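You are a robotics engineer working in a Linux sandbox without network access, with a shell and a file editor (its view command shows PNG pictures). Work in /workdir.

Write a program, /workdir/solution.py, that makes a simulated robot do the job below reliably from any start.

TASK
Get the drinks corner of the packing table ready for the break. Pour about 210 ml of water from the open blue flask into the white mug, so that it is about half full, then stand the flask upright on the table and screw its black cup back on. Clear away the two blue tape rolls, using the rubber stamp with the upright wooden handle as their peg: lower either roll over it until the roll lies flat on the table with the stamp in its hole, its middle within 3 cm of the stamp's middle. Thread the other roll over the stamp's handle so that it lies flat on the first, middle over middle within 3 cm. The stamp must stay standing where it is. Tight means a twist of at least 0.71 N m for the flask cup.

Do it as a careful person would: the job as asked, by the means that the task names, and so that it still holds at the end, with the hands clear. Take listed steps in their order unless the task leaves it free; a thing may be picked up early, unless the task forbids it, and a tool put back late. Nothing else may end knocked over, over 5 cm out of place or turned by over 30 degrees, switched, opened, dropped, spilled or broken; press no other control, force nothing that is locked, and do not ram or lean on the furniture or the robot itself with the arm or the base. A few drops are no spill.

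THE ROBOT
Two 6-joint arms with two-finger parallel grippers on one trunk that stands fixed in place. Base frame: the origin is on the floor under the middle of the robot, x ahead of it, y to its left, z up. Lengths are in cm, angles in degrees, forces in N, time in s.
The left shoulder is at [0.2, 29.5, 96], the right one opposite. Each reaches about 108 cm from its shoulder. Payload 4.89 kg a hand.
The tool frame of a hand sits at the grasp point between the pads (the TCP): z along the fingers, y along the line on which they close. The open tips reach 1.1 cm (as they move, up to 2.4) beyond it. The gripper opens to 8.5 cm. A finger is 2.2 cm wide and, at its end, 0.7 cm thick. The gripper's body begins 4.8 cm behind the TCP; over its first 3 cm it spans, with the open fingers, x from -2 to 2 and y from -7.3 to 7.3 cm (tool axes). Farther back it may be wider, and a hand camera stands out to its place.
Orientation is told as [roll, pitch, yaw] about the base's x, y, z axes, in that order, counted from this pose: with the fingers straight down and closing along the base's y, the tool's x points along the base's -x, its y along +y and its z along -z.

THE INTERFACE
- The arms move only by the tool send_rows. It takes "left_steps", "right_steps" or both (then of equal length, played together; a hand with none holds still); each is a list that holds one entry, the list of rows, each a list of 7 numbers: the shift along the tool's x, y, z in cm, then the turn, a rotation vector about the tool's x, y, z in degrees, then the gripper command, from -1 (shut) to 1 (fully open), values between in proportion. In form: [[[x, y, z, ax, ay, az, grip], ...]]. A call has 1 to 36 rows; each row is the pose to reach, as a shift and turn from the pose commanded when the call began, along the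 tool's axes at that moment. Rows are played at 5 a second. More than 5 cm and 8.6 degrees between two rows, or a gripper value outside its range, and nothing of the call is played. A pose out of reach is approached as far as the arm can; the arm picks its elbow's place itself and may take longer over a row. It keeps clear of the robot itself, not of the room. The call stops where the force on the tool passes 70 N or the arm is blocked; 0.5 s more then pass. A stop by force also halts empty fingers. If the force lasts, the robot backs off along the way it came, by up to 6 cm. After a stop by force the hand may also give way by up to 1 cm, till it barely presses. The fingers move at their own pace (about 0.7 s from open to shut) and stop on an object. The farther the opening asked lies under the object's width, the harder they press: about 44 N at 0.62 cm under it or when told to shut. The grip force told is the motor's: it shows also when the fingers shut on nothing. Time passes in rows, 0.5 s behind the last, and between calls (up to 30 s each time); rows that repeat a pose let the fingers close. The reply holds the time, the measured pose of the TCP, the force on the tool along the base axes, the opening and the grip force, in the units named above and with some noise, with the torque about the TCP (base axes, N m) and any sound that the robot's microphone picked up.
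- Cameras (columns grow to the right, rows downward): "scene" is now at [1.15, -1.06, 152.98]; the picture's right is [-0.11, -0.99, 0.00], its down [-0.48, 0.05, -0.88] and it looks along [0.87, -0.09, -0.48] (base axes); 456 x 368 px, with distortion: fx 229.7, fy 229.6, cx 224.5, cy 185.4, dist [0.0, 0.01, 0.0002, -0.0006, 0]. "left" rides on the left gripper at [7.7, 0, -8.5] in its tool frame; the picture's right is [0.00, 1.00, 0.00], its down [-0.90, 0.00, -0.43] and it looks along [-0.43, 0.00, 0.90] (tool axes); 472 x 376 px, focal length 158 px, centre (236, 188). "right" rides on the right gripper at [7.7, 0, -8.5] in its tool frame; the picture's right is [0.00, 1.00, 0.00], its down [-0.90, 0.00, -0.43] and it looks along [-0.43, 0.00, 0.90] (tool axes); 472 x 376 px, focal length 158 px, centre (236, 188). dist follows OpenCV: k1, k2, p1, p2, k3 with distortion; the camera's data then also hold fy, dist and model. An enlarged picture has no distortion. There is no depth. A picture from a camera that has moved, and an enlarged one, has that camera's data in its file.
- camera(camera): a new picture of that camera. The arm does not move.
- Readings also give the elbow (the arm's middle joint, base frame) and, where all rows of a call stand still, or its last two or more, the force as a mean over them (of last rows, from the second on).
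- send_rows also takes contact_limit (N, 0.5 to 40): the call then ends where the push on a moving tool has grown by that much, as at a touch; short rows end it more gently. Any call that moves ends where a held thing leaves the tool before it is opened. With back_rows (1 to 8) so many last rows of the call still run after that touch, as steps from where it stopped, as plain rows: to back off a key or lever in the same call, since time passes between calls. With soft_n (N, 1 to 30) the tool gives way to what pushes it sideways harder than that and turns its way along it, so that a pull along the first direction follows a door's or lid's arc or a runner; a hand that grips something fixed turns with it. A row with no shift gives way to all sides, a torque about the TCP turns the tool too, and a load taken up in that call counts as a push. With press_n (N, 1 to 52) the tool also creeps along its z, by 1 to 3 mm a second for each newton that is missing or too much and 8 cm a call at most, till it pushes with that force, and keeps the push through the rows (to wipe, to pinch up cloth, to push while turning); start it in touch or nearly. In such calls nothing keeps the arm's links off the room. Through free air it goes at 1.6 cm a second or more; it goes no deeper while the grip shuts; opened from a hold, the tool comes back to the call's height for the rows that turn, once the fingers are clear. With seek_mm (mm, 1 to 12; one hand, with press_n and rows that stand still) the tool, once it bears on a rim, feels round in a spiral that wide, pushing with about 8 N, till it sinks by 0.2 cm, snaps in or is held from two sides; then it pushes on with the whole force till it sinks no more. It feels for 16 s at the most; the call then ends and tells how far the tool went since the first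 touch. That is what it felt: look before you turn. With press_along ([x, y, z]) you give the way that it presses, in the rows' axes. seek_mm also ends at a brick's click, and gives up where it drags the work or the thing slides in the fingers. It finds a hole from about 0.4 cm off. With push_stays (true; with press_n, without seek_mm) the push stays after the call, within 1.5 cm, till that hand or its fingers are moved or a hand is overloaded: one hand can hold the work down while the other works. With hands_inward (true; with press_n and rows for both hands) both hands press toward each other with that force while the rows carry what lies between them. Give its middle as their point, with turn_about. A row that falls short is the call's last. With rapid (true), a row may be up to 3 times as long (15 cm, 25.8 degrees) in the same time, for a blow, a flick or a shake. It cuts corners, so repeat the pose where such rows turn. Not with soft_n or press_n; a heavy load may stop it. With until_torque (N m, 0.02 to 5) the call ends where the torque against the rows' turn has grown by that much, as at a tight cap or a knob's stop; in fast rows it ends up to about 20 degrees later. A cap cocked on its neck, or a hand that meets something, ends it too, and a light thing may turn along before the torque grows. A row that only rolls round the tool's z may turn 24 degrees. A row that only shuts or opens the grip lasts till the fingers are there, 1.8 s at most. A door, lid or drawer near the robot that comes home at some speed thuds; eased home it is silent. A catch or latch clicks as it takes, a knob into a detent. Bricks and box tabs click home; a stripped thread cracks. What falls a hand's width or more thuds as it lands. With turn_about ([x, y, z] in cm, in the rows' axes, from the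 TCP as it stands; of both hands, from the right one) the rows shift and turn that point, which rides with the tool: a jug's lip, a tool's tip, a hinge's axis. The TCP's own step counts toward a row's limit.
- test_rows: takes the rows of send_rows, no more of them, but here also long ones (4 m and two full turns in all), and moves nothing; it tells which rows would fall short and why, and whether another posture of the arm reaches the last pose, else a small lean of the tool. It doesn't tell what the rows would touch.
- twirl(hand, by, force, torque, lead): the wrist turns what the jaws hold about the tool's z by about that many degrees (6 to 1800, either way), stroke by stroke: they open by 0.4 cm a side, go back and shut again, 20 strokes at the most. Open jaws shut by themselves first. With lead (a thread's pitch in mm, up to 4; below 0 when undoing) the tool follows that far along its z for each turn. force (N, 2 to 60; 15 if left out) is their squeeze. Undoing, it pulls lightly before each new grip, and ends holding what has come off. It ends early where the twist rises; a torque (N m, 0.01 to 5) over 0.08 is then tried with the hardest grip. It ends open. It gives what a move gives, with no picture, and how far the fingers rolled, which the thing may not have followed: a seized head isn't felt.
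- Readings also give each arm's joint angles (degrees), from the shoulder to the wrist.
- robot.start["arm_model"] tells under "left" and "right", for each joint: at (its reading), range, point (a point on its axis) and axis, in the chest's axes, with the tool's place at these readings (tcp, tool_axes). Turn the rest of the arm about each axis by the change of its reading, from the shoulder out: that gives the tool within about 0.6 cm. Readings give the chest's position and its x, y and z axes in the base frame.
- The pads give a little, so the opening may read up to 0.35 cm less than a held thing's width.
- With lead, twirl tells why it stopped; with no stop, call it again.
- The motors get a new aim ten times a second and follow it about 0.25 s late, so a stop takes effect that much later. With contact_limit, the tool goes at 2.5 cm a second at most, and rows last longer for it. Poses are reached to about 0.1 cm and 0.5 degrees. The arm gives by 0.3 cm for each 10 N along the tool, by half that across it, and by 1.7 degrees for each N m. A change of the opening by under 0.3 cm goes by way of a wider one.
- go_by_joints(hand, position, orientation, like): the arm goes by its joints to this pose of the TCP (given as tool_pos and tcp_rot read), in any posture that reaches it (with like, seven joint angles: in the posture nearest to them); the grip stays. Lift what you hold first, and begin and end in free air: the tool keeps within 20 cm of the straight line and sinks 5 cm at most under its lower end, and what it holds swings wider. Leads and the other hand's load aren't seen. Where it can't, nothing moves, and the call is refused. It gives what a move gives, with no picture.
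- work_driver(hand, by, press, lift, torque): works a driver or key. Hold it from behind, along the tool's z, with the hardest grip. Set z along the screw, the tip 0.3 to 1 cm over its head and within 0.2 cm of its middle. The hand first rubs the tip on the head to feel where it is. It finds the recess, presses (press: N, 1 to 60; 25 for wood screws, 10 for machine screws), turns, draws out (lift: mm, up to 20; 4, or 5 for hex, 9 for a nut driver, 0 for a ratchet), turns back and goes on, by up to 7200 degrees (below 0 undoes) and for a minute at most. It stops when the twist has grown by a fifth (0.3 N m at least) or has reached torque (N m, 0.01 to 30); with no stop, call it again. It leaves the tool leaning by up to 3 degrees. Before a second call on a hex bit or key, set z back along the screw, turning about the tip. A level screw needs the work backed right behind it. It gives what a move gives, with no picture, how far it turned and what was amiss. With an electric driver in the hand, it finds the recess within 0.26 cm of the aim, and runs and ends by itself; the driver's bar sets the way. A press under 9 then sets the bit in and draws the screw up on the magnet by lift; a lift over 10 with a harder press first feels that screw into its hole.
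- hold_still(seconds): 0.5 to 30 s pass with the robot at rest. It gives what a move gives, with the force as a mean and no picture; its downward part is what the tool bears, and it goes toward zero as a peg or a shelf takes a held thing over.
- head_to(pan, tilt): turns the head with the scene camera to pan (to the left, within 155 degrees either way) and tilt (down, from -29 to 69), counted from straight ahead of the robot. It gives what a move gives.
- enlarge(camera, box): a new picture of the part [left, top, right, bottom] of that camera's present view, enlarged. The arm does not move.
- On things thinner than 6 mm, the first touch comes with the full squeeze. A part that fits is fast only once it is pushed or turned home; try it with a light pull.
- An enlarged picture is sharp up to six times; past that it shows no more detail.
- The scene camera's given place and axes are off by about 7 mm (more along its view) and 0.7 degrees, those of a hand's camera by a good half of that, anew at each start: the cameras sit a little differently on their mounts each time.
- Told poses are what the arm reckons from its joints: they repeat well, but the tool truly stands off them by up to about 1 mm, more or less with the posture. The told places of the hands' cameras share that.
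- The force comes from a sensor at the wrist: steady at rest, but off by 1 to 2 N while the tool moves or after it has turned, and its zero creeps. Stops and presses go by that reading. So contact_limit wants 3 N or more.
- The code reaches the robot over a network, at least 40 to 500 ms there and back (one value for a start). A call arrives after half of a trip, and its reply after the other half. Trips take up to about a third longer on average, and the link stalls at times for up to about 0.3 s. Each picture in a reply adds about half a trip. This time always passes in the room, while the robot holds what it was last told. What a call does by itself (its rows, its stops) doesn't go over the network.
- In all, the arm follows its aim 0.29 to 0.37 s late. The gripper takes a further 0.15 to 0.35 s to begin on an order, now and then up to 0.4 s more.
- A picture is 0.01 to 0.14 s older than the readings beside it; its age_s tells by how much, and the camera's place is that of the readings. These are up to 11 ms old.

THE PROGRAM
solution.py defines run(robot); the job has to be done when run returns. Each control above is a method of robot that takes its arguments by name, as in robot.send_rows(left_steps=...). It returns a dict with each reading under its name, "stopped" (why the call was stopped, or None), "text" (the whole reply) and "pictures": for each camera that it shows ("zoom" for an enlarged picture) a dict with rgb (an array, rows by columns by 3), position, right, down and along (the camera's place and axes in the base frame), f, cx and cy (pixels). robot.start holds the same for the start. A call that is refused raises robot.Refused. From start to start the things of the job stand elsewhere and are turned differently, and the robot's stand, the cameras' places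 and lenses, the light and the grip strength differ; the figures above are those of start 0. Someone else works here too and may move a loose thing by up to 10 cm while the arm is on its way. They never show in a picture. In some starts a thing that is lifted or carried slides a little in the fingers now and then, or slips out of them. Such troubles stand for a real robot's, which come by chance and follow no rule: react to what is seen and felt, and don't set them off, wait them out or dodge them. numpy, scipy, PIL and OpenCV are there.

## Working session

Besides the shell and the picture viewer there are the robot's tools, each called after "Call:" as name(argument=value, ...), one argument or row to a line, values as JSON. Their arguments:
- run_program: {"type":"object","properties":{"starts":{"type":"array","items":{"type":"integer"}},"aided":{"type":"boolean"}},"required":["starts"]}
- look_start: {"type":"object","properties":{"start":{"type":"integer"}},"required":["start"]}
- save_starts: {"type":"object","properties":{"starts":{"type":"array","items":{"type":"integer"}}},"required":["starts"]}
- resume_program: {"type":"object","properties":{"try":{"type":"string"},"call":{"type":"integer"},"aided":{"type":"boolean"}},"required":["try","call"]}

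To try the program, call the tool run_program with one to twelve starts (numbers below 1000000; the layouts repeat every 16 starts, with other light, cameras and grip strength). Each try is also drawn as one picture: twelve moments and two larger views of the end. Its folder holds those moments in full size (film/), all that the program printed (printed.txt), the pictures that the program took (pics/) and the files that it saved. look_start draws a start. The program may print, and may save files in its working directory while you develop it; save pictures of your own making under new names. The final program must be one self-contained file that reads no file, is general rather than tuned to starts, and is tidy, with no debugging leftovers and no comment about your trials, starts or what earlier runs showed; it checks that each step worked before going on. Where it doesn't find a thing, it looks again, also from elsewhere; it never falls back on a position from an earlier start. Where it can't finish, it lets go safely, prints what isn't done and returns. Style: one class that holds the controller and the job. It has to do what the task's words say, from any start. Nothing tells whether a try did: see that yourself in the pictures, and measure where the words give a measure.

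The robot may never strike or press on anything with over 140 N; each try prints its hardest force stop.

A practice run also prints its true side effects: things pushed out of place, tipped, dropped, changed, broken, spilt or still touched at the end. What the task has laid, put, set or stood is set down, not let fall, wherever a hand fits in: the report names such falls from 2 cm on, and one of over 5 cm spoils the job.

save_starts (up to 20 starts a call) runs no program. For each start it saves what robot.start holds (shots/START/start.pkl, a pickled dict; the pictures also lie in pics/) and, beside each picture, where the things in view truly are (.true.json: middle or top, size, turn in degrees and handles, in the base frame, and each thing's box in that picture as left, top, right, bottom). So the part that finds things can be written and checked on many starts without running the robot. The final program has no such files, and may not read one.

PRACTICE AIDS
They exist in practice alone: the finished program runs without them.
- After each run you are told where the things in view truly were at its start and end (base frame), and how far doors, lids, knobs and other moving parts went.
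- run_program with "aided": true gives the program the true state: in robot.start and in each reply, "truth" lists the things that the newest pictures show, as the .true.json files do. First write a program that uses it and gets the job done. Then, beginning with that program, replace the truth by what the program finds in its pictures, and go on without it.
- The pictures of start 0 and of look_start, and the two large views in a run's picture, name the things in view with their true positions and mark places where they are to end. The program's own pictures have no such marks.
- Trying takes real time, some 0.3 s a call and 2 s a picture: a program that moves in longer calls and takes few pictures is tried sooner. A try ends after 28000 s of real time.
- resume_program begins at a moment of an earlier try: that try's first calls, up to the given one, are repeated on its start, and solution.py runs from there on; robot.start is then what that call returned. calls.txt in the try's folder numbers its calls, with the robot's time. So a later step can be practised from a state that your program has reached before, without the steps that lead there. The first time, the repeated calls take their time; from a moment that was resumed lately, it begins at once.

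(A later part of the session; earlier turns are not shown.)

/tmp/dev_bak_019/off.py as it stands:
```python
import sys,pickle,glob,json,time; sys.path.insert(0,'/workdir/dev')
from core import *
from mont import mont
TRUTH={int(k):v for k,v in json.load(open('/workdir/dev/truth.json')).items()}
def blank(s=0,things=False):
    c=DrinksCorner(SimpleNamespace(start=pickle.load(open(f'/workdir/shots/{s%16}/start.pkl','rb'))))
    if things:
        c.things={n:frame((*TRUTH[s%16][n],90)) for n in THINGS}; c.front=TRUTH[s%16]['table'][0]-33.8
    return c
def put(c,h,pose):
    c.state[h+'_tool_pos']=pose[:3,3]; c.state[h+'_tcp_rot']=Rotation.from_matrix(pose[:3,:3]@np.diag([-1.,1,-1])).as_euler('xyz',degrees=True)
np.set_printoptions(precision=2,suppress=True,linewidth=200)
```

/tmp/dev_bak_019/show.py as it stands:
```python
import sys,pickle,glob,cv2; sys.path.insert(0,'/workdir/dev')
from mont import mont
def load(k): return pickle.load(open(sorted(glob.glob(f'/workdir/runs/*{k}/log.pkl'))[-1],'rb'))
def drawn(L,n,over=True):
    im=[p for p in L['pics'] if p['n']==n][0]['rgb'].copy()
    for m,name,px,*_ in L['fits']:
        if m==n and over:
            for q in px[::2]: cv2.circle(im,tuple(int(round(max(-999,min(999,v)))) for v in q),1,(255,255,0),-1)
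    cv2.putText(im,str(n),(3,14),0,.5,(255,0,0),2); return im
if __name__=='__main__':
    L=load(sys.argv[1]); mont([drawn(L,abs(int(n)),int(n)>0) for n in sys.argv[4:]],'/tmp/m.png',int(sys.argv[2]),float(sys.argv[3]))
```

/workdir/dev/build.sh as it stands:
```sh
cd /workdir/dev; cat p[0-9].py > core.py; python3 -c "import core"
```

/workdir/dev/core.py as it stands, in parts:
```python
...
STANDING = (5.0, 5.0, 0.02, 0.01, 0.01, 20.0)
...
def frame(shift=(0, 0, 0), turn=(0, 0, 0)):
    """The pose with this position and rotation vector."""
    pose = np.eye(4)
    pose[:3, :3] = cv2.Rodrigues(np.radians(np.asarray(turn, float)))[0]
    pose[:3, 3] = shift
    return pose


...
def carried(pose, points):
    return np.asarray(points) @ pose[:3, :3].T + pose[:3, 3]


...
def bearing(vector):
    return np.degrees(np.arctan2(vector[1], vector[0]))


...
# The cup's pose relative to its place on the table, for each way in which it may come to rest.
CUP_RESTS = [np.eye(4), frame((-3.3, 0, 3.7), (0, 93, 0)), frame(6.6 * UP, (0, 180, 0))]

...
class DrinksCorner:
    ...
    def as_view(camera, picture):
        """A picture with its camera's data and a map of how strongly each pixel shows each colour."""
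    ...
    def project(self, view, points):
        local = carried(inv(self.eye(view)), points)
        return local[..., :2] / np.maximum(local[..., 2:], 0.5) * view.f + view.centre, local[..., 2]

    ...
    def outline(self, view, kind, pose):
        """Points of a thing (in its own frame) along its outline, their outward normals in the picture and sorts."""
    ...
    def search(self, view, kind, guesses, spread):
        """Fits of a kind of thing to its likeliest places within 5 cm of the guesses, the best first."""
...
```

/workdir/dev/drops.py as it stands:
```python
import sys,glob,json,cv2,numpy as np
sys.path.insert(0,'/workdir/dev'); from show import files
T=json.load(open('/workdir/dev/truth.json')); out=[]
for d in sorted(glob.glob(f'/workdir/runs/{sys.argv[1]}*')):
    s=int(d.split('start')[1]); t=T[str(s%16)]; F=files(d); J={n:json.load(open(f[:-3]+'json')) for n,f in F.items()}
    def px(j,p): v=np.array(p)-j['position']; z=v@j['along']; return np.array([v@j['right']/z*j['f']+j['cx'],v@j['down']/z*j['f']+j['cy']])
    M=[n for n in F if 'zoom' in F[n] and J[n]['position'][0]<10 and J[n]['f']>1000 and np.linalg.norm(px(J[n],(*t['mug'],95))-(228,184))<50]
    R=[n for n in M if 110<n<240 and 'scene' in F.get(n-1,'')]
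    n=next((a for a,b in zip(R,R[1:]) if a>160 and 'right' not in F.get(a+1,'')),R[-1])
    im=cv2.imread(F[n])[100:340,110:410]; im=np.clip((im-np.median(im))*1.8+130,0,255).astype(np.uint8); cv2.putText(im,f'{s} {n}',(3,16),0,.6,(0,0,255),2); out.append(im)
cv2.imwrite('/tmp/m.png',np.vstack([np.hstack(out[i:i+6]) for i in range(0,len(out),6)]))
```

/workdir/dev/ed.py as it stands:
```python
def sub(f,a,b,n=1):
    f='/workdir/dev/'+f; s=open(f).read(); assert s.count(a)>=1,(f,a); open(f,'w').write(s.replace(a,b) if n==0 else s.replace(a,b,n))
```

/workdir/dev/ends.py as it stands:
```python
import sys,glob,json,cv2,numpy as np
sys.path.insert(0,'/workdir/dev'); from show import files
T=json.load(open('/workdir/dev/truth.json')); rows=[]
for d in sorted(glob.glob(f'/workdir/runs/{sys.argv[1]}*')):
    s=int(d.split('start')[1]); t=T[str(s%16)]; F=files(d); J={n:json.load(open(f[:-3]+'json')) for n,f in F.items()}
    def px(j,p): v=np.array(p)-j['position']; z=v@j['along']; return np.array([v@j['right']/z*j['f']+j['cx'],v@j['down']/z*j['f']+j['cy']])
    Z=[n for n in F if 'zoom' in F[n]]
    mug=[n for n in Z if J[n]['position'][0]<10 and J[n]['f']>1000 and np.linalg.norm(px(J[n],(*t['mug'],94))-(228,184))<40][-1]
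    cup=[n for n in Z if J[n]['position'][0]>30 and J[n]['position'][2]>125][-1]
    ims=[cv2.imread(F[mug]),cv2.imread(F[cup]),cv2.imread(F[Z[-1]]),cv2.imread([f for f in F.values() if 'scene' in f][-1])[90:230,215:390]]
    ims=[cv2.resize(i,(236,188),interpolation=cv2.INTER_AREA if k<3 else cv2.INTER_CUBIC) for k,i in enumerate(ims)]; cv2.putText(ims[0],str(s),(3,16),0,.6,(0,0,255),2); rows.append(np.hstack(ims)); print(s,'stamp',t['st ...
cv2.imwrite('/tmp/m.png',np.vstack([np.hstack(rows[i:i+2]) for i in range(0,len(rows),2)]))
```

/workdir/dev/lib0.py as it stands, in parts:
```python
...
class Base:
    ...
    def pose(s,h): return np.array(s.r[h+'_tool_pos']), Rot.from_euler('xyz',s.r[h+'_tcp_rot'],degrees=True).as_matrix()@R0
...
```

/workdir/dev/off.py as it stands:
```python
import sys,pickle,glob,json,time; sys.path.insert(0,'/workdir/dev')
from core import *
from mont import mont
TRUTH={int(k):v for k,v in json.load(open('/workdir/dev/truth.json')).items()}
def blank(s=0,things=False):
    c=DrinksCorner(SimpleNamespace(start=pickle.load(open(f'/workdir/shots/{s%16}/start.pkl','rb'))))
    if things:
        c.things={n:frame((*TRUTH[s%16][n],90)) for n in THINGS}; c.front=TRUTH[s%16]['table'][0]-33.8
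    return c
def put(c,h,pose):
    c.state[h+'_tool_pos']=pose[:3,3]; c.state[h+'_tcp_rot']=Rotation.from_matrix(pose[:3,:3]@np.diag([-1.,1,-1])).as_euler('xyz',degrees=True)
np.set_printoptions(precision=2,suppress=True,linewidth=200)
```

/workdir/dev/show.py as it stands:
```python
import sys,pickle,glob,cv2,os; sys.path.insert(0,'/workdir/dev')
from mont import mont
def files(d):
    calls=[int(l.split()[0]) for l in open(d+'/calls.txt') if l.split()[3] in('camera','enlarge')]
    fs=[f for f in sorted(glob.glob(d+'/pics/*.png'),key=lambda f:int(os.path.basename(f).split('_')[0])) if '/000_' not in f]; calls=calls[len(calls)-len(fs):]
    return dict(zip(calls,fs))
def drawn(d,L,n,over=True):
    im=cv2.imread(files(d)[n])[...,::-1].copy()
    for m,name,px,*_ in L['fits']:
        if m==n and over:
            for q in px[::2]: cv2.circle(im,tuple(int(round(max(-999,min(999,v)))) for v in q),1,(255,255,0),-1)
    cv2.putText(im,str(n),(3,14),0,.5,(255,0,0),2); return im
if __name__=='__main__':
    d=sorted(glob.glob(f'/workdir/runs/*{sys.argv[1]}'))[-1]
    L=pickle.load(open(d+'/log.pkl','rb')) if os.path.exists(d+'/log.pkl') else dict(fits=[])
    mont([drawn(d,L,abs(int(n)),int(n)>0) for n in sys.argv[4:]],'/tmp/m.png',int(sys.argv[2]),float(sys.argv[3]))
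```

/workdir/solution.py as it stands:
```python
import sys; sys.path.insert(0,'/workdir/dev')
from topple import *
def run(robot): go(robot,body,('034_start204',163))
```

```bash
cd /workdir/runs/038_start204; grep -E "cup|REST|UP|TOPP|While|NO PLAN|Error|SOUND|righting" out.txt | grep -v -E "> reach_for|> find|> take"| cut -c1-150 | head -120
```

```text
[165 343s]  confirm cup NOT SEEN [0.11, 0.15, 0.19]
[168 343s]   confirm cup NOT SEEN [0.18]
[172 343s]   confirm cup scene [60.19 -0.51 89.81] lean 0.0 yaw -117 sup 0.73 
[173 343s]   confirm cup NOT SEEN [0.16]
[181 361s]   confirm cup left [59.85 -0.86 89.81] lean 0.0 yaw -117 sup 0.75 err [-0.05 -0.26 -0.59]
[184 366s]   confirm cup left [59.85 -0.89 89.81] lean 0.0 yaw -116 sup 0.86 err [-0.05 -0.29 -0.59]
[189 375s]  in hand cup left [59.92 -0.99 94.32] lean 0.3 yaw -117 sup 0.64 err [-0.1  -0.39 -0.48] TRUE slid [0.2 0.3 0.5] tilt 90 vs 0 open 7.24 rel
[202 388s]   in hand cup left [60.34 -0.58 92.89] lean 0.1 yaw -70 sup 0.52 err [ 0.24 -0.39 -0.51] TRUE slid [-0.1  0.3  0.5] tilt 90 vs 0 open 7.24 
[204 395s]   cup down at 0.03 [0.3, 0.1, 1.0] [60.2  -0.52 93.94]
   [207] TRUE cup now [60.7  0.  93.6] tilt 90 was [59.9 -0.6 93.7]
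[208 400s]   confirm cup left [60.83 -0.1  89.81] lean 0.0 yaw -70 sup 0.76 err [ 0.13 -0.1  -0.49]
[209 406s] TOPPLED swivel
[210 408s] > stand_cup_up
[212 408s]   confirm cup NOT SEEN [0.16]
[215 408s]    confirm cup NOT SEEN [0.23]
[219 408s]    confirm cup NOT SEEN [0.31, 0.14, 0.15]
[220 408s]    confirm cup NOT SEEN [0.32, 0.16, 0.51]
[221 408s]    confirm cup NOT SEEN [0.14, 0.13, 0.14]
[222 408s]    confirm cup NOT SEEN [0.19, 0.27, 0.4]
[223 408s]    confirm cup NOT SEEN [0.28, 0.14, 0.43]
[224 408s]    confirm cup NOT SEEN [0.24]
[233 432s]   confirm cup NOT SEEN [0.14]
[243 432s]   confirm cup NOT SEEN [0.33]
[244 432s]   confirm cup NOT SEEN [0.17]
[245 432s]   confirm cup NOT SEEN [0.22, 0.23, 0.19]
[246 432s]   confirm cup NOT SEEN [0.38, 0.18, 0.53]
[247 432s]   confirm cup NOT SEEN [0.12, 0.07, 0.39]
[248 432s]   confirm cup NOT SEEN [0.29, 0.26, 0.25]
[249 432s]   confirm cup NOT SEEN [0.39, 0.22, 0.27]
[250 432s]   confirm cup NOT SEEN [0.12]
[251 432s]   confirm cup NOT SEEN [0.31]
[252 432s]   confirm cup NOT SEEN [0.11]
[253 432s]   confirm cup NOT SEEN [0.18]
[254 432s]   confirm cup NOT SEEN [0.23]
[258 463s]   confirm cup NOT SEEN [0.34]
[268 463s]   confirm cup NOT SEEN [0.36]
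[269 463s]   confirm cup NOT SEEN [0.19]
[270 463s]   confirm cup NOT SEEN [0.16]
[271 463s]   confirm cup NOT SEEN [0.15]
[272 463s]   confirm cup left [60.79 -0.   89.81] lean 0.0 yaw -70 sup 0.76 err [ 0.09 -0.   -0.49]
[273 463s]   confirm cup NOT SEEN [0.39]
[274 463s]   confirm cup NOT SEEN [0.22]
[275 463s]   confirm cup NOT SEEN [0.38]
[276 463s]   confirm cup NOT SEEN [0.2]
[277 463s]   confirm cup NOT SEEN [0.21]
[278 485s]  > righting_plan
[281 490s]    confirm cup left [60.59  0.15 89.83] lean 0.0 yaw -70 sup 0.92 err [-0.11  0.15 -0.47]
[284 494s]    confirm cup left [60.63  0.15 89.82] lean 0.0 yaw -70 sup 0.71 err [-0.07  0.15 -0.48]
[289 504s]   in hand cup left [60.66  0.04 94.44] lean 0.3 yaw -69 sup 0.75 err [ 0.04  0.03 -0.36] TRUE slid [-0.  -0.1  0.5] tilt 90 vs 0 open 7.36 
[302 519s]    in hand cup left [60.66  0.08 92.86] lean 0.4 yaw -70 sup 0.70 err [-0.04  0.   -0.04] TRUE slid [-0.2  0.3  0. ] tilt 3 vs 93 open 7.36
[304 526s]    cup down at 0.31 [0.5, -0.3, 1.0] [60.63  0.47 93.78]
   [307] TRUE cup now [60.6  0.2 93.3] tilt 0 was [60.7  0.  93.6]
[308 532s]    confirm cup left [60.65  0.11 89.83] lean 0.0 yaw -70 sup 0.96 err [ 0.05 -0.09 -0.17]
[311 538s]   confirm cup NOT SEEN [0.17]
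[314 538s]    confirm cup scene [60.74  0.19 89.81] lean 0.0 yaw -70 sup 1.00 
[322 538s] UP True
[322 538s] > righting_plan
[325 553s]   confirm cup left [60.66  0.27 89.83] lean 0.0 yaw 180 sup 1.00 err [ 0.06  0.07 -0.17]
[328 558s]   confirm cup left [60.68  0.29 89.84] lean 0.0 yaw 180 sup 1.00 err [ 0.08  0.09 -0.16]
[333 567s]  in hand cup left [60.71  0.34 93.17] lean 0.3 yaw 180 sup 0.76 err [ 0.    0.12 -0.13] TRUE slid [ 0.  -0.1 -1.1] tilt 1 vs 0 open 7.32 re
[346 582s]   in hand cup left [60.7   0.2  92.74] lean 0.4 yaw 150 sup 0.86 err [ 0.21  0.03 -0.26] TRUE slid [ 0.9 -0.6  0.1] tilt 93 vs 93 open 7.32
[348 589s]   cup down at 0.41 [0.8, 0.1, 0.8] [59.19  1.05 93.94]
   [351] TRUE cup now [60.5 -0.4 93.6] tilt 90 was [60.7  0.  93.6]
[352 595s]   confirm cup left [60.7  -0.39 89.82] lean 0.0 yaw 149 sup 0.99 err [ 0.2   0.01 -0.48]
[353 601s] TOPPLED 150
[356 606s]   confirm cup left [60.67 -0.37 89.82] lean 0.0 yaw 149 sup 0.94 err [ 0.17  0.03 -0.48]
[359 610s]   confirm cup left [60.67 -0.35 89.82] lean 0.0 yaw 149 sup 0.94 err [ 0.17  0.05 -0.48]
[364 619s]  in hand cup left [60.65 -0.31 94.23] lean 0.5 yaw 149 sup 0.64 err [ 0.13  0.01 -0.47] TRUE slid [-0.2  0.1  0.5] tilt 90 vs 1 open 7.36 r
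[378 635s]   in hand cup left [60.75 -0.34 92.75] lean 0.1 yaw 149 sup 0.64 err [ 0.35 -0.05  0.05] TRUE slid [-0.5  0.2 -0.2] tilt 176 vs 87 open 7.3
[380 642s]   cup down at 0.54 [0.1, -0.3, 1.0] [60.17 -0.03 94.13]
   [383] TRUE cup now [60.3 -0.2 93.3] tilt 180 was [60.5 -0.4 93.6]
[384 647s]   confirm cup left [60.31 -0.1  89.82] lean 0.0 yaw 149 sup 0.50 err [ 0.01  0.1  -0.18]
[385 653s] TOPPLED None
[386 655s] > stand_cup_up
[388 655s]   confirm cup NOT SEEN [0.16]
[391 655s]    confirm cup NOT SEEN [0.49]
[395 655s]    confirm cup NOT SEEN [0.51]
[396 655s]    confirm cup scene [60.11 -0.19 89.81] lean 0.0 yaw -176 sup 0.71 
[397 655s]    confirm cup scene [60.34 -0.17 89.81] lean 0.0 yaw 149 sup 0.96 
[402 655s]  > righting_plan
[405 673s]    confirm cup left [60.39 -0.07 89.83] lean 0.0 yaw -151 sup 0.78 err [ 0.09  0.13 -0.17]
[408 677s]    confirm cup left [60.39 -0.07 89.83] lean 0.0 yaw -151 sup 0.77 err [ 0.09  0.13 -0.17]
[413 686s]   in hand cup left [60.39 -0.05 94.37] lean 0.3 yaw -151 sup 0.66 err [ 0.09  0.17 -0.13] TRUE slid [-0.1 -0.2  0.2] tilt 180 vs 0 open 7.3
[425 700s]    in hand cup left [60.45 -0.1  92.77] lean 0.4 yaw -151 sup 0.63 err [-0.04  0.08 -0.33] TRUE slid [0.1 0.  0.1] tilt 93 vs 87 open 7.32 
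[427 707s]    cup down at 0.36 [-0.4, 0.3, 1.2] [60.95  0.12 94.11]
   [430] TRUE cup now [60.9 -0.4 93.7] tilt 90 was [60.5 -0.4 93.6]
[431 713s]    confirm cup left [60.89 -0.27 89.82] lean 0.0 yaw -152 sup 0.96 err [-0.01  0.13 -0.58]
[434 719s]   confirm cup NOT SEEN [0.19]
[437 719s]    confirm cup NOT SEEN [0.27]
[441 719s]    confirm cup scene [61.15 -0.35 89.81] lean 0.0 yaw -150 sup 1.00 
[446 719s]  > righting_plan
[449 735s]    confirm cup left [61.07 -0.19 89.85] lean 0.0 yaw -152 sup 0.88 err [ 0.17  0.21 -0.55]
[452 740s]    confirm cup left [61.15 -0.11 89.83] lean 0.0 yaw -155 sup 0.68 err [ 0.25  0.29 -0.57]
[457 749s]   in hand cup left [60.96 -0.2  94.52] lean 0.1 yaw -151 sup 0.93 err [ 0.07  0.1  -0.28] TRUE slid [-0.3 -0.2  0.5] tilt 90 vs 0 open 7.36
[472 765s]    in hand cup left [61.13 -0.3  92.81] lean 0.2 yaw -150 sup 0.75 err [ 0.02  0.1  -0.09] TRUE slid [0.4 0.2 0.2] tilt 3 vs 93 open 7.36 r
[474 772s]    cup down at 0.33 [-0.3, 0.5, 0.9] [61.29 -0.31 93.73]
   [477] TRUE cup now [61.1 -0.4 93.3] tilt 0 was [60.9 -0.4 93.7]
[478 777s]    confirm cup left [61.12 -0.36 89.83] lean 0.0 yaw -150 sup 1.00 err [ 0.02  0.04 -0.17]
[481 783s]   confirm cup NOT SEEN [0.16]
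[484 783s]    confirm cup scene [61.24 -0.4  89.81] lean 0.0 yaw -150 sup 1.00 
[492 783s] UP True
```

```bash
cd /workdir/dev; cat > t20.py <<'EOF'
from off import *
from show import files
import core
ims=[]
for d,sn,calls,off in (('034_start204',163,(170,347,528),250),('037_start204',164,(261,354),250-163),('038_start204',210,(215,441),250-163)):
    d='/workdir/runs/'+d; F=files(d); L=pickle.load(open(d+'/log.pkl','rb')); c=blank(12); c.__dict__.update(pickle.loads(L['snaps'][sn])); c.unseen.add('cup'); c.cup_rest=1
    for n in calls:
        f=F[n+off]; v=c.as_view('scene',json.load(open(f[:-3]+'json'))|dict(rgb=cv2.imread(f)[...,::-1])); o=[]
        for t in (93,90):
            core.CUP_RESTS[1]=frame((-3.3,0,3.7),(0,t,0)); R=c.search(v,'cup',[frame((60.5,-.5,c.table))],STANDING); o.append(f'{R[0].support:.2f} yaw {bearing(R[0].pose[:,0]):.0f}')
        print(n,o); im=cv2.imread(f)
        for q in c.project(v,carried(R[0].pose,c.outline(v,'cup',R[0].pose)[0]))[0][::2]: cv2.circle(im,tuple(q.round().astype(int).tolist()),1,(0,255,255),-1)
        ims.append(im[70:300,110:350])
cv2.imwrite('/tmp/m.png',cv2.resize(np.vstack([np.hstack(ims[:4]),np.hstack(ims[4:]+[ims[0]*0])]),None,fx=1.5,fy=1.5))
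EOF
python3 t20.py
```

```text
170 ['0.73 yaw -117', '0.80 yaw -115']
347 ['0.93 yaw -0', '0.95 yaw -0']
528 ['0.66 yaw 62', '0.82 yaw 61']
261 ['0.96 yaw 179', '0.97 yaw 179']
354 ['0.81 yaw 119', '0.84 yaw 118']
215 ['0.53 yaw 108', '0.71 yaw -73']
441 ['1.00 yaw -150', '1.00 yaw -152']
```

View /tmp/m.png

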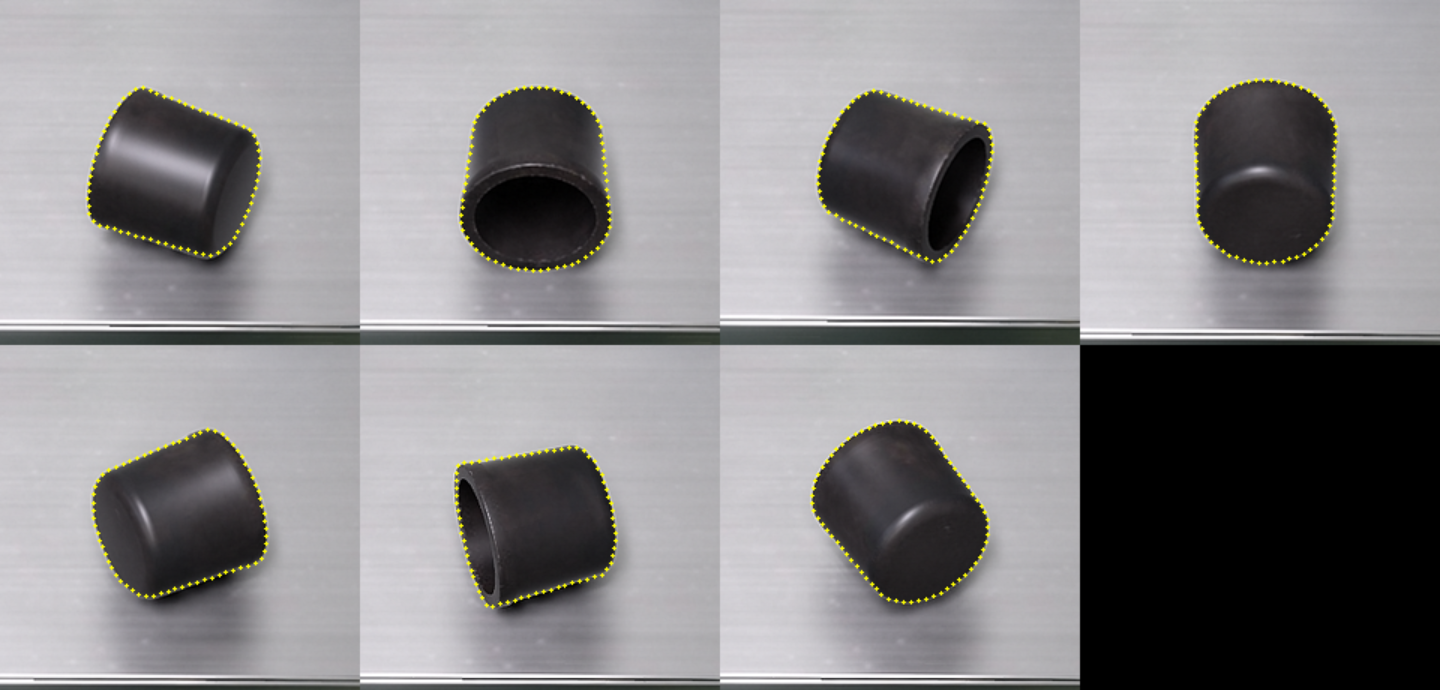

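```bash
cd /workdir/dev; python3 - <<'EOF'
from ed import sub
sub('p1.py',"(0, 93, 0)","(0, 90, 0)")
EOF
sh build.sh; awk 'length>120{print FILENAME": "FNR}' core.py; cp core.py ../solution.py; cp core.py v5_solution.py; (python3 mc.py 1 none 1 v > /tmp/a.txt & python3 mc.py 2 mug 1 > /tmp/b.txt; wait); grep -E "closing|none" /tmp/a.txt; cat /tmp/b.txt
```

```text
    closing right 3.7 pour room 8.9 namespace(spin=22, azimuth=90, tilt=0.0)
    closing right 3.6 pour room 7.0 namespace(spin=22, azimuth=86, tilt=0.0)
    closing right 3.4 pour room 8.2 namespace(spin=22, azimuth=90, tilt=0.0)
    closing right 3.6 pour room 11.7 namespace(spin=12, azimuth=90, tilt=0.0)
    closing right 3.2 pour room 16.6 namespace(spin=12, azimuth=90, tilt=0.0)
    closing left 3.7 pour room 10.0 namespace(spin=12, azimuth=90, tilt=0.0)
    closing right 3.5 pour room 5.3 namespace(spin=32, azimuth=74, tilt=0.0)
    closing right 3.7 pour room 11.7 namespace(spin=22, azimuth=90, tilt=0.0)
    closing right 3.4 pour room 6.9 namespace(spin=12, azimuth=82, tilt=0.0)
    closing right 3.6 pour room 8.6 namespace(spin=12, azimuth=90, tilt=0.0)
    closing right 3.7 pour room 20.6 namespace(spin=22, azimuth=94, tilt=0.0)
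    closing right 3.7 pour room 8.5 namespace(spin=22, azimuth=94, tilt=0.0)
    closing right 3.6 pour room 11.9 namespace(spin=22, azimuth=90, tilt=0.0)
    closing right 4.1 pour room 16.3 namespace(spin=12, azimuth=90, tilt=0.0)
    closing right 2.5 pour room 11.3 namespace(spin=12, azimuth=90, tilt=0.0)
    closing right 3.4 pour room 6.8 namespace(spin=32, azimuth=86, tilt=0.0)
none {} of 16
0 [70, -28] 12 1 [59, -23] -4 2 [67, -26] 15 3 [69, -22] 6 4 [66, -40] 14 5 [76, -32] 32 6 [65, -23] 17 7 [62, -25] 5 8 [76, -24] -22 9 [66, -23] 18 10 [62, -48] -30 11 [59, -7] 34 11 roll room 1 {'mug': [68, -24], 'stamp': [71, 27], 'roll 1': [70, 27], 'roll 2': [84, -29], 'flask': [69, -3]}
12 [62, -45] -27 13 [71, -17] 21 14 [71, -38] 4 15 [69, -31] 10 mug {'shifted': 1, 'roll room 1': 1} of 16
```

Call:
run_program(
  starts=[307,310,312,306,308,316,313,315,326,323,328,319],
)

```text
start 307: the program ran to its end; ended at 571 s after 392 calls; force stops 0; side effects: none; picture: runs/039_start307/film.png
truly, at the start (base frame, cm): vacuum flask middle [57.8, -9.0, 102.6], turned 8.0 degrees; enamel mug middle [64.3, -42.6, 94.0], turned -82.0 degrees; packing table top top [87.8, 38.0, 90.0], turned -90.0 degrees; masking tape middle [89.1, 24.3, 91.2], turned -4.0 degrees; masking tape middle [85.9, -15.6, 91.2], turned 70.0 degrees; flask cup middle [63.0, 5.0, 93.3], turned 180.0 degrees
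truly, at the end (base frame, cm): vacuum flask middle [67.8, -22.5, 102.6], turned -8.0 degrees; enamel mug middle [64.3, -42.6, 94.0], turned -82.0 degrees; packing table top top [87.8, 38.0, 90.0], turned -90.0 degrees; masking tape middle [76.5, 17.0, 91.2], turned -49.0 degrees; masking tape middle [76.6, 17.0, 93.7], turned 23.0 degrees
truly, parts that move: sandal strap turns from 0 (shut) to 125 (open) degrees: -0 at the start, -0 to -0 on the way, -0 at the end; sandal strap turns from 0 (shut) to 125 (open) degrees: -0 at the start, -0 to -0 on the way, -0 at the end; sandal strap turns from 0 (shut) to 125 (open) degrees: -0 at the start, -0 to -0 on the way, -0 at the end; desk fan vanes turns from 0 (shut) to 180 (open) degrees: 0 at the start, 0 to 0 on the way, 0 at the end; desk fan speed dial turns from 0 (shut) to 120 (open) degrees: 0 at the start, 0 to 0 on the way, 0 at the end; spray bottle trigger turns from 0 (shut) to 20 (open) degrees: -0 at the start, -0 to -0 on the way, -0 at the end
While trying to lay the second roll on the first: the roll is no longer where it was.
Done: about 212 ml are in the mug, the cup is on the flask with 0.98 N m, and both rolls lie round the stamp.

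start 310: the program ran to its end; ended at 438 s after 369 calls; force stops 0; side effects: none; picture: runs/039_start310/film.png
truly, at the start (base frame, cm): vacuum flask middle [75.2, 23.6, 102.6], turned -4.0 degrees; enamel mug middle [82.3, -42.1, 94.0], turned 144.0 degrees; packing table top top [87.8, 43.0, 90.0], turned -90.0 degrees; masking tape middle [77.2, 7.6, 91.2], turned -93.0 degrees; masking tape middle [84.1, -10.4, 91.2], turned 72.0 degrees; flask cup middle [63.0, 10.0, 93.3], turned 180.0 degrees
truly, at the end (base frame, cm): vacuum flask middle [67.6, -28.7, 102.6], turned -75.0 degrees; enamel mug middle [82.3, -42.1, 94.0], turned 144.0 degrees; packing table top top [87.8, 43.0, 90.0], turned -90.0 degrees; masking tape middle [86.2, 17.8, 91.2], turned -66.0 degrees; masking tape middle [86.2, 18.4, 93.7], turned 106.0 degrees; flask cup middle [67.6, -28.7, 113.2], turned 149.0 degrees
truly, parts that move: sandal strap turns from 0 (shut) to 125 (open) degrees: -0 at the start, -0 to -0 on the way, -0 at the end; sandal strap turns from 0 (shut) to 125 (open) degrees: -0 at the start, -0 to -0 on the way, -0 at the end; spray bottle trigger turns from 0 (shut) to 20 (open) degrees: -0 at the start, -0 to -0 on the way, -0 at the end; desk fan vanes turns from 0 (shut) to 180 (open) degrees: 0 at the start, 0 to 0 on the way, 0 at the end; desk fan speed dial turns from 0 (shut) to 120 (open) degrees: 0 at the start, 0 to 0 on the way, 0 at the end; sandal strap turns from 0 (shut) to 125 (open) degrees: -0 at the start, -0 to -0 on the way, -0 at the end
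Done: about 220 ml are in the mug, the cup is on the flask with 1.12 N m, and both rolls lie round the stamp.

start 312: the program ran to its end; ended at 587 s after 370 calls; force stops 0; side effects: none; picture: runs/039_start312/film.png
truly, at the start (base frame, cm): vacuum flask middle [74.2, -14.5, 102.6], turned -66.0 degrees; enamel mug middle [69.1, -40.2, 94.0], turned 136.0 degrees; packing table top top [92.8, 38.0, 90.0], turned -90.0 degrees; masking tape middle [91.0, 18.8, 91.2], turned -176.0 degrees; masking tape middle [89.1, -14.8, 91.2], turned -66.0 degrees; flask cup middle [68.0, 5.0, 93.3], turned -180.0 degrees
truly, at the end (base frame, cm): vacuum flask middle [65.7, -25.5, 102.6], turned -74.0 degrees; enamel mug middle [69.1, -40.2, 94.0], turned 136.0 degrees; packing table top top [92.8, 38.0, 90.0], turned -90.0 degrees; masking tape middle [88.5, 0.2, 91.2], turned -32.0 degrees; masking tape middle [88.6, 0.1, 93.7], turned -175.0 degrees; flask cup middle [65.7, -25.5, 113.2], turned 174.0 degrees
truly, parts that move: sandal strap turns from 0 (shut) to 125 (open) degrees: -0 at the start, -0 to -0 on the way, -0 at the end; sandal strap turns from 0 (shut) to 125 (open) degrees: -0 at the start, -0 to -0 on the way, -0 at the end; desk fan vanes turns from 0 (shut) to 180 (open) degrees: 0 at the start, 0 to 0 on the way, 0 at the end; desk fan speed dial turns from 0 (shut) to 120 (open) degrees: 0 at the start, 0 to 0 on the way, 0 at the end; sandal strap turns from 0 (shut) to 125 (open) degrees: -0 at the start, -0 to -0 on the way, -0 at the end; spray bottle trigger turns from 0 (shut) to 20 (open) degrees: -0 at the start, -0 to -0 on the way, -0 at the end
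Done: about 220 ml are in the mug, the cup is on the flask with 1.05 N m, and both rolls lie round the stamp.

start 306: the program ran to its end; ended at 444 s after 372 calls; force stops 0; side effects: none; picture: runs/039_start306/film.png
truly, at the start (base frame, cm): vacuum flask middle [79.2, -18.8, 102.6], turned -72.0 degrees; enamel mug middle [85.1, -34.3, 94.0], turned 37.0 degrees; packing table top top [92.8, 38.0, 90.0], turned -90.0 degrees; masking tape middle [89.3, 6.3, 91.2], turned 92.0 degrees; masking tape middle [95.5, -13.2, 91.2], turned -74.0 degrees; flask cup middle [68.0, 5.0, 93.3], turned -180.0 degrees
truly, at the end (base frame, cm): vacuum flask middle [65.7, -25.6, 102.6], turned -76.0 degrees; enamel mug middle [85.1, -34.3, 94.0], turned 37.0 degrees; packing table top top [92.8, 38.0, 90.0], turned -90.0 degrees; masking tape middle [67.9, 24.5, 91.2], turned 80.0 degrees; masking tape middle [68.1, 24.0, 93.7], turned -35.0 degrees; flask cup middle [65.7, -25.6, 113.2], turned 169.0 degrees
truly, parts that move: sandal strap turns from 0 (shut) to 125 (open) degrees: -0 at the start, -0 to -0 on the way, -0 at the end; sandal strap turns from 0 (shut) to 125 (open) degrees: -0 at the start, -0 to -0 on the way, -0 at the end; desk fan vanes turns from 0 (shut) to 180 (open) degrees: 0 at the start, 0 to 0 on the way, 0 at the end; desk fan speed dial turns from 0 (shut) to 120 (open) degrees: 0 at the start, 0 to 0 on the way, 0 at the end; sandal strap turns from 0 (shut) to 125 (open) degrees: -0 at the start, -0 to -0 on the way, -0 at the end; spray bottle trigger turns from 0 (shut) to 20 (open) degrees: -0 at the start, -0 to -0 on the way, -0 at the end
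Done: about 214 ml are in the mug, the cup is on the flask with 1.07 N m, and both rolls lie round the stamp.

start 308: the program ran to its end; ended at 515 s after 363 calls; force stops 0; side effects: none; picture: runs/039_start308/film.png
truly, at the start (base frame, cm): vacuum flask middle [68.5, -10.0, 102.6], turned -116.0 degrees; enamel mug middle [65.3, -25.5, 94.0], turned -105.0 degrees; packing table top top [92.8, 43.0, 90.0], turned -90.0 degrees; masking tape middle [87.9, 12.2, 91.2], turned 120.0 degrees; masking tape middle [93.2, -5.5, 91.2], turned 169.0 degrees
truly, at the end (base frame, cm): vacuum flask middle [65.5, -42.1, 102.6], turned -106.0 degrees; enamel mug middle [65.3, -25.5, 94.0], turned -105.0 degrees; packing table top top [92.8, 43.0, 90.0], turned -90.0 degrees; masking tape middle [75.1, 19.0, 91.2], turned 133.0 degrees; masking tape middle [75.0, 19.0, 93.7], turned -177.0 degrees; flask cup middle [65.5, -42.1, 113.2], turned 150.0 degrees
truly, parts that move: sandal strap turns from 0 (shut) to 125 (open) degrees: -0 at the start, -0 to -0 on the way, -0 at the end; sandal strap turns from 0 (shut) to 125 (open) degrees: -0 at the start, -0 to -0 on the way, -0 at the end; desk fan vanes turns from 0 (shut) to 180 (open) degrees: 0 at the start, 0 to 0 on the way, 0 at the end; desk fan speed dial turns from 0 (shut) to 120 (open) degrees: 0 at the start, 0 to 0 on the way, 0 at the end; sandal strap turns from 0 (shut) to 125 (open) degrees: -0 at the start, -0 to -0 on the way, -0 at the end; spray bottle trigger turns from 0 (shut) to 20 (open) degrees: -0 at the start, -0 to -0 on the way, -0 at the end
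Done: about 211 ml are in the mug, the cup is on the flask with 1.00 N m, and both rolls lie round the stamp.

start 316: the program ran to its end; ended at 470 s after 397 calls; force stops 0; side effects: none; picture: runs/039_start316/film.png
truly, at the start (base frame, cm): vacuum flask middle [65.0, -6.3, 102.6], turned -131.0 degrees; enamel mug middle [79.0, -32.4, 94.0], turned -109.0 degrees; packing table top top [87.8, 43.0, 90.0], turned -90.0 degrees; masking tape middle [89.3, 27.5, 91.2], turned 177.0 degrees; masking tape middle [96.7, -11.1, 91.2], turned -12.0 degrees; flask cup middle [63.0, 10.0, 93.3], turned 180.0 degrees
truly, at the end (base frame, cm): vacuum flask middle [60.8, -24.4, 102.6], turned -159.0 degrees; enamel mug middle [79.0, -32.4, 94.0], turned -109.0 degrees; packing table top top [87.8, 43.0, 90.0], turned -90.0 degrees; masking tape middle [78.7, 31.1, 91.2], turned 132.0 degrees; masking tape middle [78.8, 31.1, 93.7], turned 27.0 degrees; flask cup middle [60.8, -24.4, 113.2], turned 158.0 degrees
truly, parts that move: sandal strap turns from 0 (shut) to 125 (open) degrees: -0 at the start, -0 to -0 on the way, -0 at the end; sandal strap turns from 0 (shut) to 125 (open) degrees: -0 at the start, -0 to -0 on the way, -0 at the end; desk fan vanes turns from 0 (shut) to 180 (open) degrees: 0 at the start, 0 to 0 on the way, 0 at the end; desk fan speed dial turns from 0 (shut) to 120 (open) degrees: 0 at the start, 0 to 0 on the way, 0 at the end; sandal strap turns from 0 (shut) to 125 (open) degrees: -0 at the start, -0 to -0 on the way, -0 at the end
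Done: about 214 ml are in the mug, the cup is on the flask with 1.01 N m, and both rolls lie round the stamp.

start 313: the program ran to its end; ended at 436 s after 362 calls; force stops 0; side effects: none; picture: runs/039_start313/film.png
truly, at the start (base frame, cm): vacuum flask middle [78.9, 7.3, 102.6], turned 82.0 degrees; enamel mug middle [58.1, -37.6, 94.0], turned 77.0 degrees; packing table top top [87.8, 43.0, 90.0], turned -90.0 degrees; masking tape middle [85.2, 28.4, 91.2], turned 144.0 degrees; masking tape middle [90.1, -7.0, 91.2], turned 78.0 degrees
truly, at the end (base frame, cm): vacuum flask middle [78.1, -31.6, 102.6], turned -28.0 degrees; enamel mug middle [58.1, -37.6, 94.0], turned 77.0 degrees; packing table top top [87.8, 43.0, 90.0], turned -90.0 degrees; masking tape middle [76.4, 16.4, 91.2], turned 106.0 degrees; masking tape middle [76.4, 16.4, 93.7], turned 62.0 degrees
truly, parts that move: sandal strap turns from 0 (shut) to 125 (open) degrees: -0 at the start, -0 to -0 on the way, -0 at the end; sandal strap turns from 0 (shut) to 125 (open) degrees: -0 at the start, -0 to -0 on the way, -0 at the end; desk fan vanes turns from 0 (shut) to 180 (open) degrees: 0 at the start, 0 to 0 on the way, 0 at the end; desk fan speed dial turns from 0 (shut) to 120 (open) degrees: 0 at the start, 0 to 0 on the way, 0 at the end; sandal strap turns from 0 (shut) to 125 (open) degrees: -0 at the start, -0 to -0 on the way, -0 at the end; spray bottle trigger turns from 0 (shut) to 20 (open) degrees: -0 at the start, -0 to -0 on the way, -0 at the end
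Done: about 219 ml are in the mug, the cup is on the flask with 0.99 N m, and both rolls lie round the stamp.

start 315: the program ran to its end; ended at 439 s after 374 calls; force stops 0; side effects: none; picture: runs/039_start315/film.png
truly, at the start (base frame, cm): vacuum flask middle [75.9, -5.2, 102.6], turned -52.0 degrees; enamel mug middle [70.2, -21.0, 94.0], turned -177.0 degrees; packing table top top [87.8, 38.0, 90.0], turned -90.0 degrees; masking tape middle [85.1, 13.5, 91.2], turned -180.0 degrees; masking tape middle [84.2, -29.0, 91.2], turned 96.0 degrees; flask cup middle [63.0, 5.0, 93.3], turned 180.0 degrees; rubber stamp middle [70.7, 26.8, 93.9], turned 180.0 degrees
truly, at the end (base frame, cm): vacuum flask middle [60.4, -34.0, 102.6], turned -69.0 degrees; enamel mug middle [70.2, -21.0, 94.0], turned -177.0 degrees; packing table top top [87.8, 38.0, 90.0], turned -90.0 degrees; masking tape middle [70.6, 26.5, 91.2], turned 178.0 degrees; masking tape middle [70.6, 26.5, 93.7], turned 60.0 degrees; flask cup middle [60.4, -34.0, 113.2], turned 155.0 degrees
truly, parts that move: sandal strap turns from 0 (shut) to 125 (open) degrees: -0 at the start, -0 to -0 on the way, -0 at the end; sandal strap turns from 0 (shut) to 125 (open) degrees: -0 at the start, -0 to -0 on the way, -0 at the end; sandal strap turns from 0 (shut) to 125 (open) degrees: -0 at the start, -0 to -0 on the way, -0 at the end; desk fan vanes turns from 0 (shut) to 180 (open) degrees: 0 at the start, 0 to 0 on the way, 0 at the end; desk fan speed dial turns from 0 (shut) to 120 (open) degrees: 0 at the start, 0 to 0 on the way, 0 at the end; spray bottle trigger turns from 0 (shut) to 20 (open) degrees: -0 at the start, -0 to -0 on the way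, -0 at the end
While trying to lay the second roll on the first: the roll is no longer where it was.
Done: about 208 ml are in the mug, the cup is on the flask with 1.07 N m, and both rolls lie round the stamp.

start 326: the program ran to its end; ended at 575 s after 405 calls; force stops 0; side effects: none; picture: runs/039_start326/film.png
truly, at the start (base frame, cm): vacuum flask middle [75.2, 23.6, 102.6], turned -4.0 degrees; enamel mug middle [82.3, -42.1, 94.0], turned 144.0 degrees; packing table top top [87.8, 43.0, 90.0], turned -90.0 degrees; masking tape middle [77.2, 7.6, 91.2], turned -93.0 degrees; masking tape middle [84.1, -10.4, 91.2], turned 72.0 degrees
truly, at the end (base frame, cm): vacuum flask middle [67.7, -29.0, 102.6], turned -14.0 degrees; enamel mug middle [82.3, -42.1, 94.0], turned 144.0 degrees; packing table top top [87.8, 43.0, 90.0], turned -90.0 degrees; masking tape middle [86.2, 17.8, 91.2], turned -67.0 degrees; masking tape middle [86.1, 18.3, 93.7], turned 103.0 degrees; flask cup middle [67.7, -29.0, 113.2], turned 159.0 degrees
truly, parts that move: sandal strap turns from 0 (shut) to 125 (open) degrees: -0 at the start, -0 to -0 on the way, -0 at the end; sandal strap turns from 0 (shut) to 125 (open) degrees: -0 at the start, -0 to -0 on the way, -0 at the end; spray bottle trigger turns from 0 (shut) to 20 (open) degrees: -0 at the start, -0 to -0 on the way, -0 at the end; desk fan vanes turns from 0 (shut) to 180 (open) degrees: 0 at the start, 0 to 0 on the way, 0 at the end; desk fan speed dial turns from 0 (shut) to 120 (open) degrees: 0 at the start, 0 to 0 on the way, 0 at the end; sandal strap turns from 0 (shut) to 125 (open) degrees: -0 at the start, -0 to -0 on the way, -0 at the end
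While trying to lay the first roll round the stamp: the roll is no longer where it was.
Done: about 225 ml are in the mug, the cup is on the flask with 0.99 N m, and both rolls lie round the stamp.

start 323: the program ran to its end; ended at 551 s after 424 calls; force stops 0; side effects: none; picture: runs/039_start323/film.png
truly, at the start (base frame, cm): vacuum flask middle [57.8, -9.0, 102.6], turned 8.0 degrees; enamel mug middle [64.3, -42.6, 94.0], turned -82.0 degrees; packing table top top [87.8, 38.0, 90.0], turned -90.0 degrees; masking tape middle [89.1, 24.3, 91.2], turned -4.0 degrees; masking tape middle [85.9, -15.6, 91.2], turned 70.0 degrees; flask cup middle [63.0, 5.0, 93.3], turned -180.0 degrees
truly, at the end (base frame, cm): vacuum flask middle [67.3, -22.3, 102.6], turned -9.0 degrees; enamel mug middle [64.3, -42.6, 94.0], turned -82.0 degrees; packing table top top [87.8, 38.0, 90.0], turned -90.0 degrees; masking tape middle [76.4, 17.0, 91.2], turned 115.0 degrees; masking tape middle [76.4, 17.4, 93.7], turned 78.0 degrees
truly, parts that move: sandal strap turns from 0 (shut) to 125 (open) degrees: -0 at the start, -0 to -0 on the way, -0 at the end; sandal strap turns from 0 (shut) to 125 (open) degrees: -0 at the start, -0 to -0 on the way, -0 at the end; sandal strap turns from 0 (shut) to 125 (open) degrees: -0 at the start, -0 to -0 on the way, -0 at the end; desk fan vanes turns from 0 (shut) to 180 (open) degrees: 0 at the start, 0 to 0 on the way, 0 at the end; desk fan speed dial turns from 0 (shut) to 120 (open) degrees: 0 at the start, 0 to 0 on the way, 0 at the end; spray bottle trigger turns from 0 (shut) to 20 (open) degrees: -0 at the start, -0 to -0 on the way, -0 at the end
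While trying to screw the cup on: the right arm did not get through (stopped in row 11 (right hand): the held thing left the tool; the commanded pose is now the measured one).
While trying to lay the first roll round the stamp: the left arm did not get through (stopped in row 9 (left hand): the held thing left the tool; the commanded pose is now the measured one).
Done: about 210 ml are in the mug, the cup is on the flask with 1.08 N m, and both rolls lie round the stamp.

start 328: the program ran to its end; ended at 445 s after 370 calls; force stops 0; side effects: none; picture: runs/039_start328/film.png
truly, at the start (base frame, cm): vacuum flask middle [74.2, -14.5, 102.6], turned -66.0 degrees; enamel mug middle [69.1, -40.2, 94.0], turned 136.0 degrees; packing table top top [92.8, 38.0, 90.0], turned -90.0 degrees; masking tape middle [91.0, 18.8, 91.2], turned -176.0 degrees; masking tape middle [89.1, -14.8, 91.2], turned -66.0 degrees
truly, at the end (base frame, cm): vacuum flask middle [65.4, -25.5, 102.6], turned -69.0 degrees; enamel mug middle [69.1, -40.2, 94.0], turned 136.0 degrees; packing table top top [92.8, 38.0, 90.0], turned -90.0 degrees; masking tape middle [88.5, 0.2, 91.2], turned -31.0 degrees; masking tape middle [88.6, 0.2, 93.7], turned -176.0 degrees; flask cup middle [65.4, -25.5, 113.2], turned 167.0 degrees
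truly, parts that move: sandal strap turns from 0 (shut) to 125 (open) degrees: -0 at the start, -0 to -0 on the way, -0 at the end; sandal strap turns from 0 (shut) to 125 (open) degrees: -0 at the start, -0 to -0 on the way, -0 at the end; desk fan vanes turns from 0 (shut) to 180 (open) degrees: 0 at the start, 0 to 0 on the way, 0 at the end; desk fan speed dial turns from 0 (shut) to 120 (open) degrees: 0 at the start, 0 to 0 on the way, 0 at the end; sandal strap turns from 0 (shut) to 125 (open) degrees: -0 at the start, -0 to -0 on the way, -0 at the end; spray bottle trigger turns from 0 (shut) to 20 (open) degrees: -0 at the start, -0 to -0 on the way, -0 at the end
Done: about 215 ml are in the mug, the cup is on the flask with 1.02 N m, and both rolls lie round the stamp.

start 319: the program ran to its end; ended at 508 s after 397 calls; force stops 0; side effects: none; picture: runs/039_start319/film.png
truly, at the start (base frame, cm): vacuum flask middle [67.3, -7.9, 102.6], turned -61.0 degrees; enamel mug middle [84.0, -25.1, 94.0], turned 173.0 degrees; packing table top top [87.8, 43.0, 90.0], turned -90.0 degrees; masking tape middle [86.2, 27.0, 91.2], turned 82.0 degrees; masking tape middle [87.0, -6.5, 91.2], turned 173.0 degrees
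truly, at the end (base frame, cm): vacuum flask middle [64.0, -31.4, 102.6], turned -79.0 degrees; enamel mug middle [84.0, -25.1, 94.0], turned 173.0 degrees; packing table top top [87.8, 43.0, 90.0], turned -90.0 degrees; masking tape middle [64.7, 25.9, 91.2], turned 28.0 degrees; masking tape middle [64.7, 25.4, 93.7], turned -155.0 degrees; flask cup middle [64.0, -31.4, 113.2], turned 158.0 degrees
truly, parts that move: sandal strap turns from 0 (shut) to 125 (open) degrees: -0 at the start, -0 to -0 on the way, -0 at the end; sandal strap turns from 0 (shut) to 125 (open) degrees: -0 at the start, -0 to -0 on the way, -0 at the end; desk fan vanes turns from 0 (shut) to 180 (open) degrees: 0 at the start, 0 to 0 on the way, 0 at the end; desk fan speed dial turns from 0 (shut) to 120 (open) degrees: 0 at the start, 0 to 0 on the way, 0 at the end; sandal strap turns from 0 (shut) to 125 (open) degrees: -0 at the start, -0 to -0 on the way, -0 at the end; spray bottle trigger turns from 0 (shut) to 20 (open) degrees: -0 at the start, -0 to -0 on the way, -0 at the end
While trying to lay the second roll on the first: the roll is no longer where it was.
Done: about 219 ml are in the mug, the cup is on the flask with 1.04 N m, and both rolls lie round the stamp.
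```

```bash
cd /workdir; python3 dev/ends.py 039; cp /tmp/m.png /tmp/e.png; python3 dev/drops.py 039
```

```text
306 stamp [67.9, 24.3]
307 stamp [76.6, 17.2]
308 stamp [75.3, 19.3]
310 stamp [86.4, 18.1]
312 stamp [88.7, 0.4]
313 stamp [76.6, 16.2]
315 stamp [70.7, 26.8]
316 stamp [78.9, 31.4]
319 stamp [64.8, 25.7]
323 stamp [76.6, 17.2]
326 stamp [86.4, 18.1]
328 stamp [88.7, 0.4]
```

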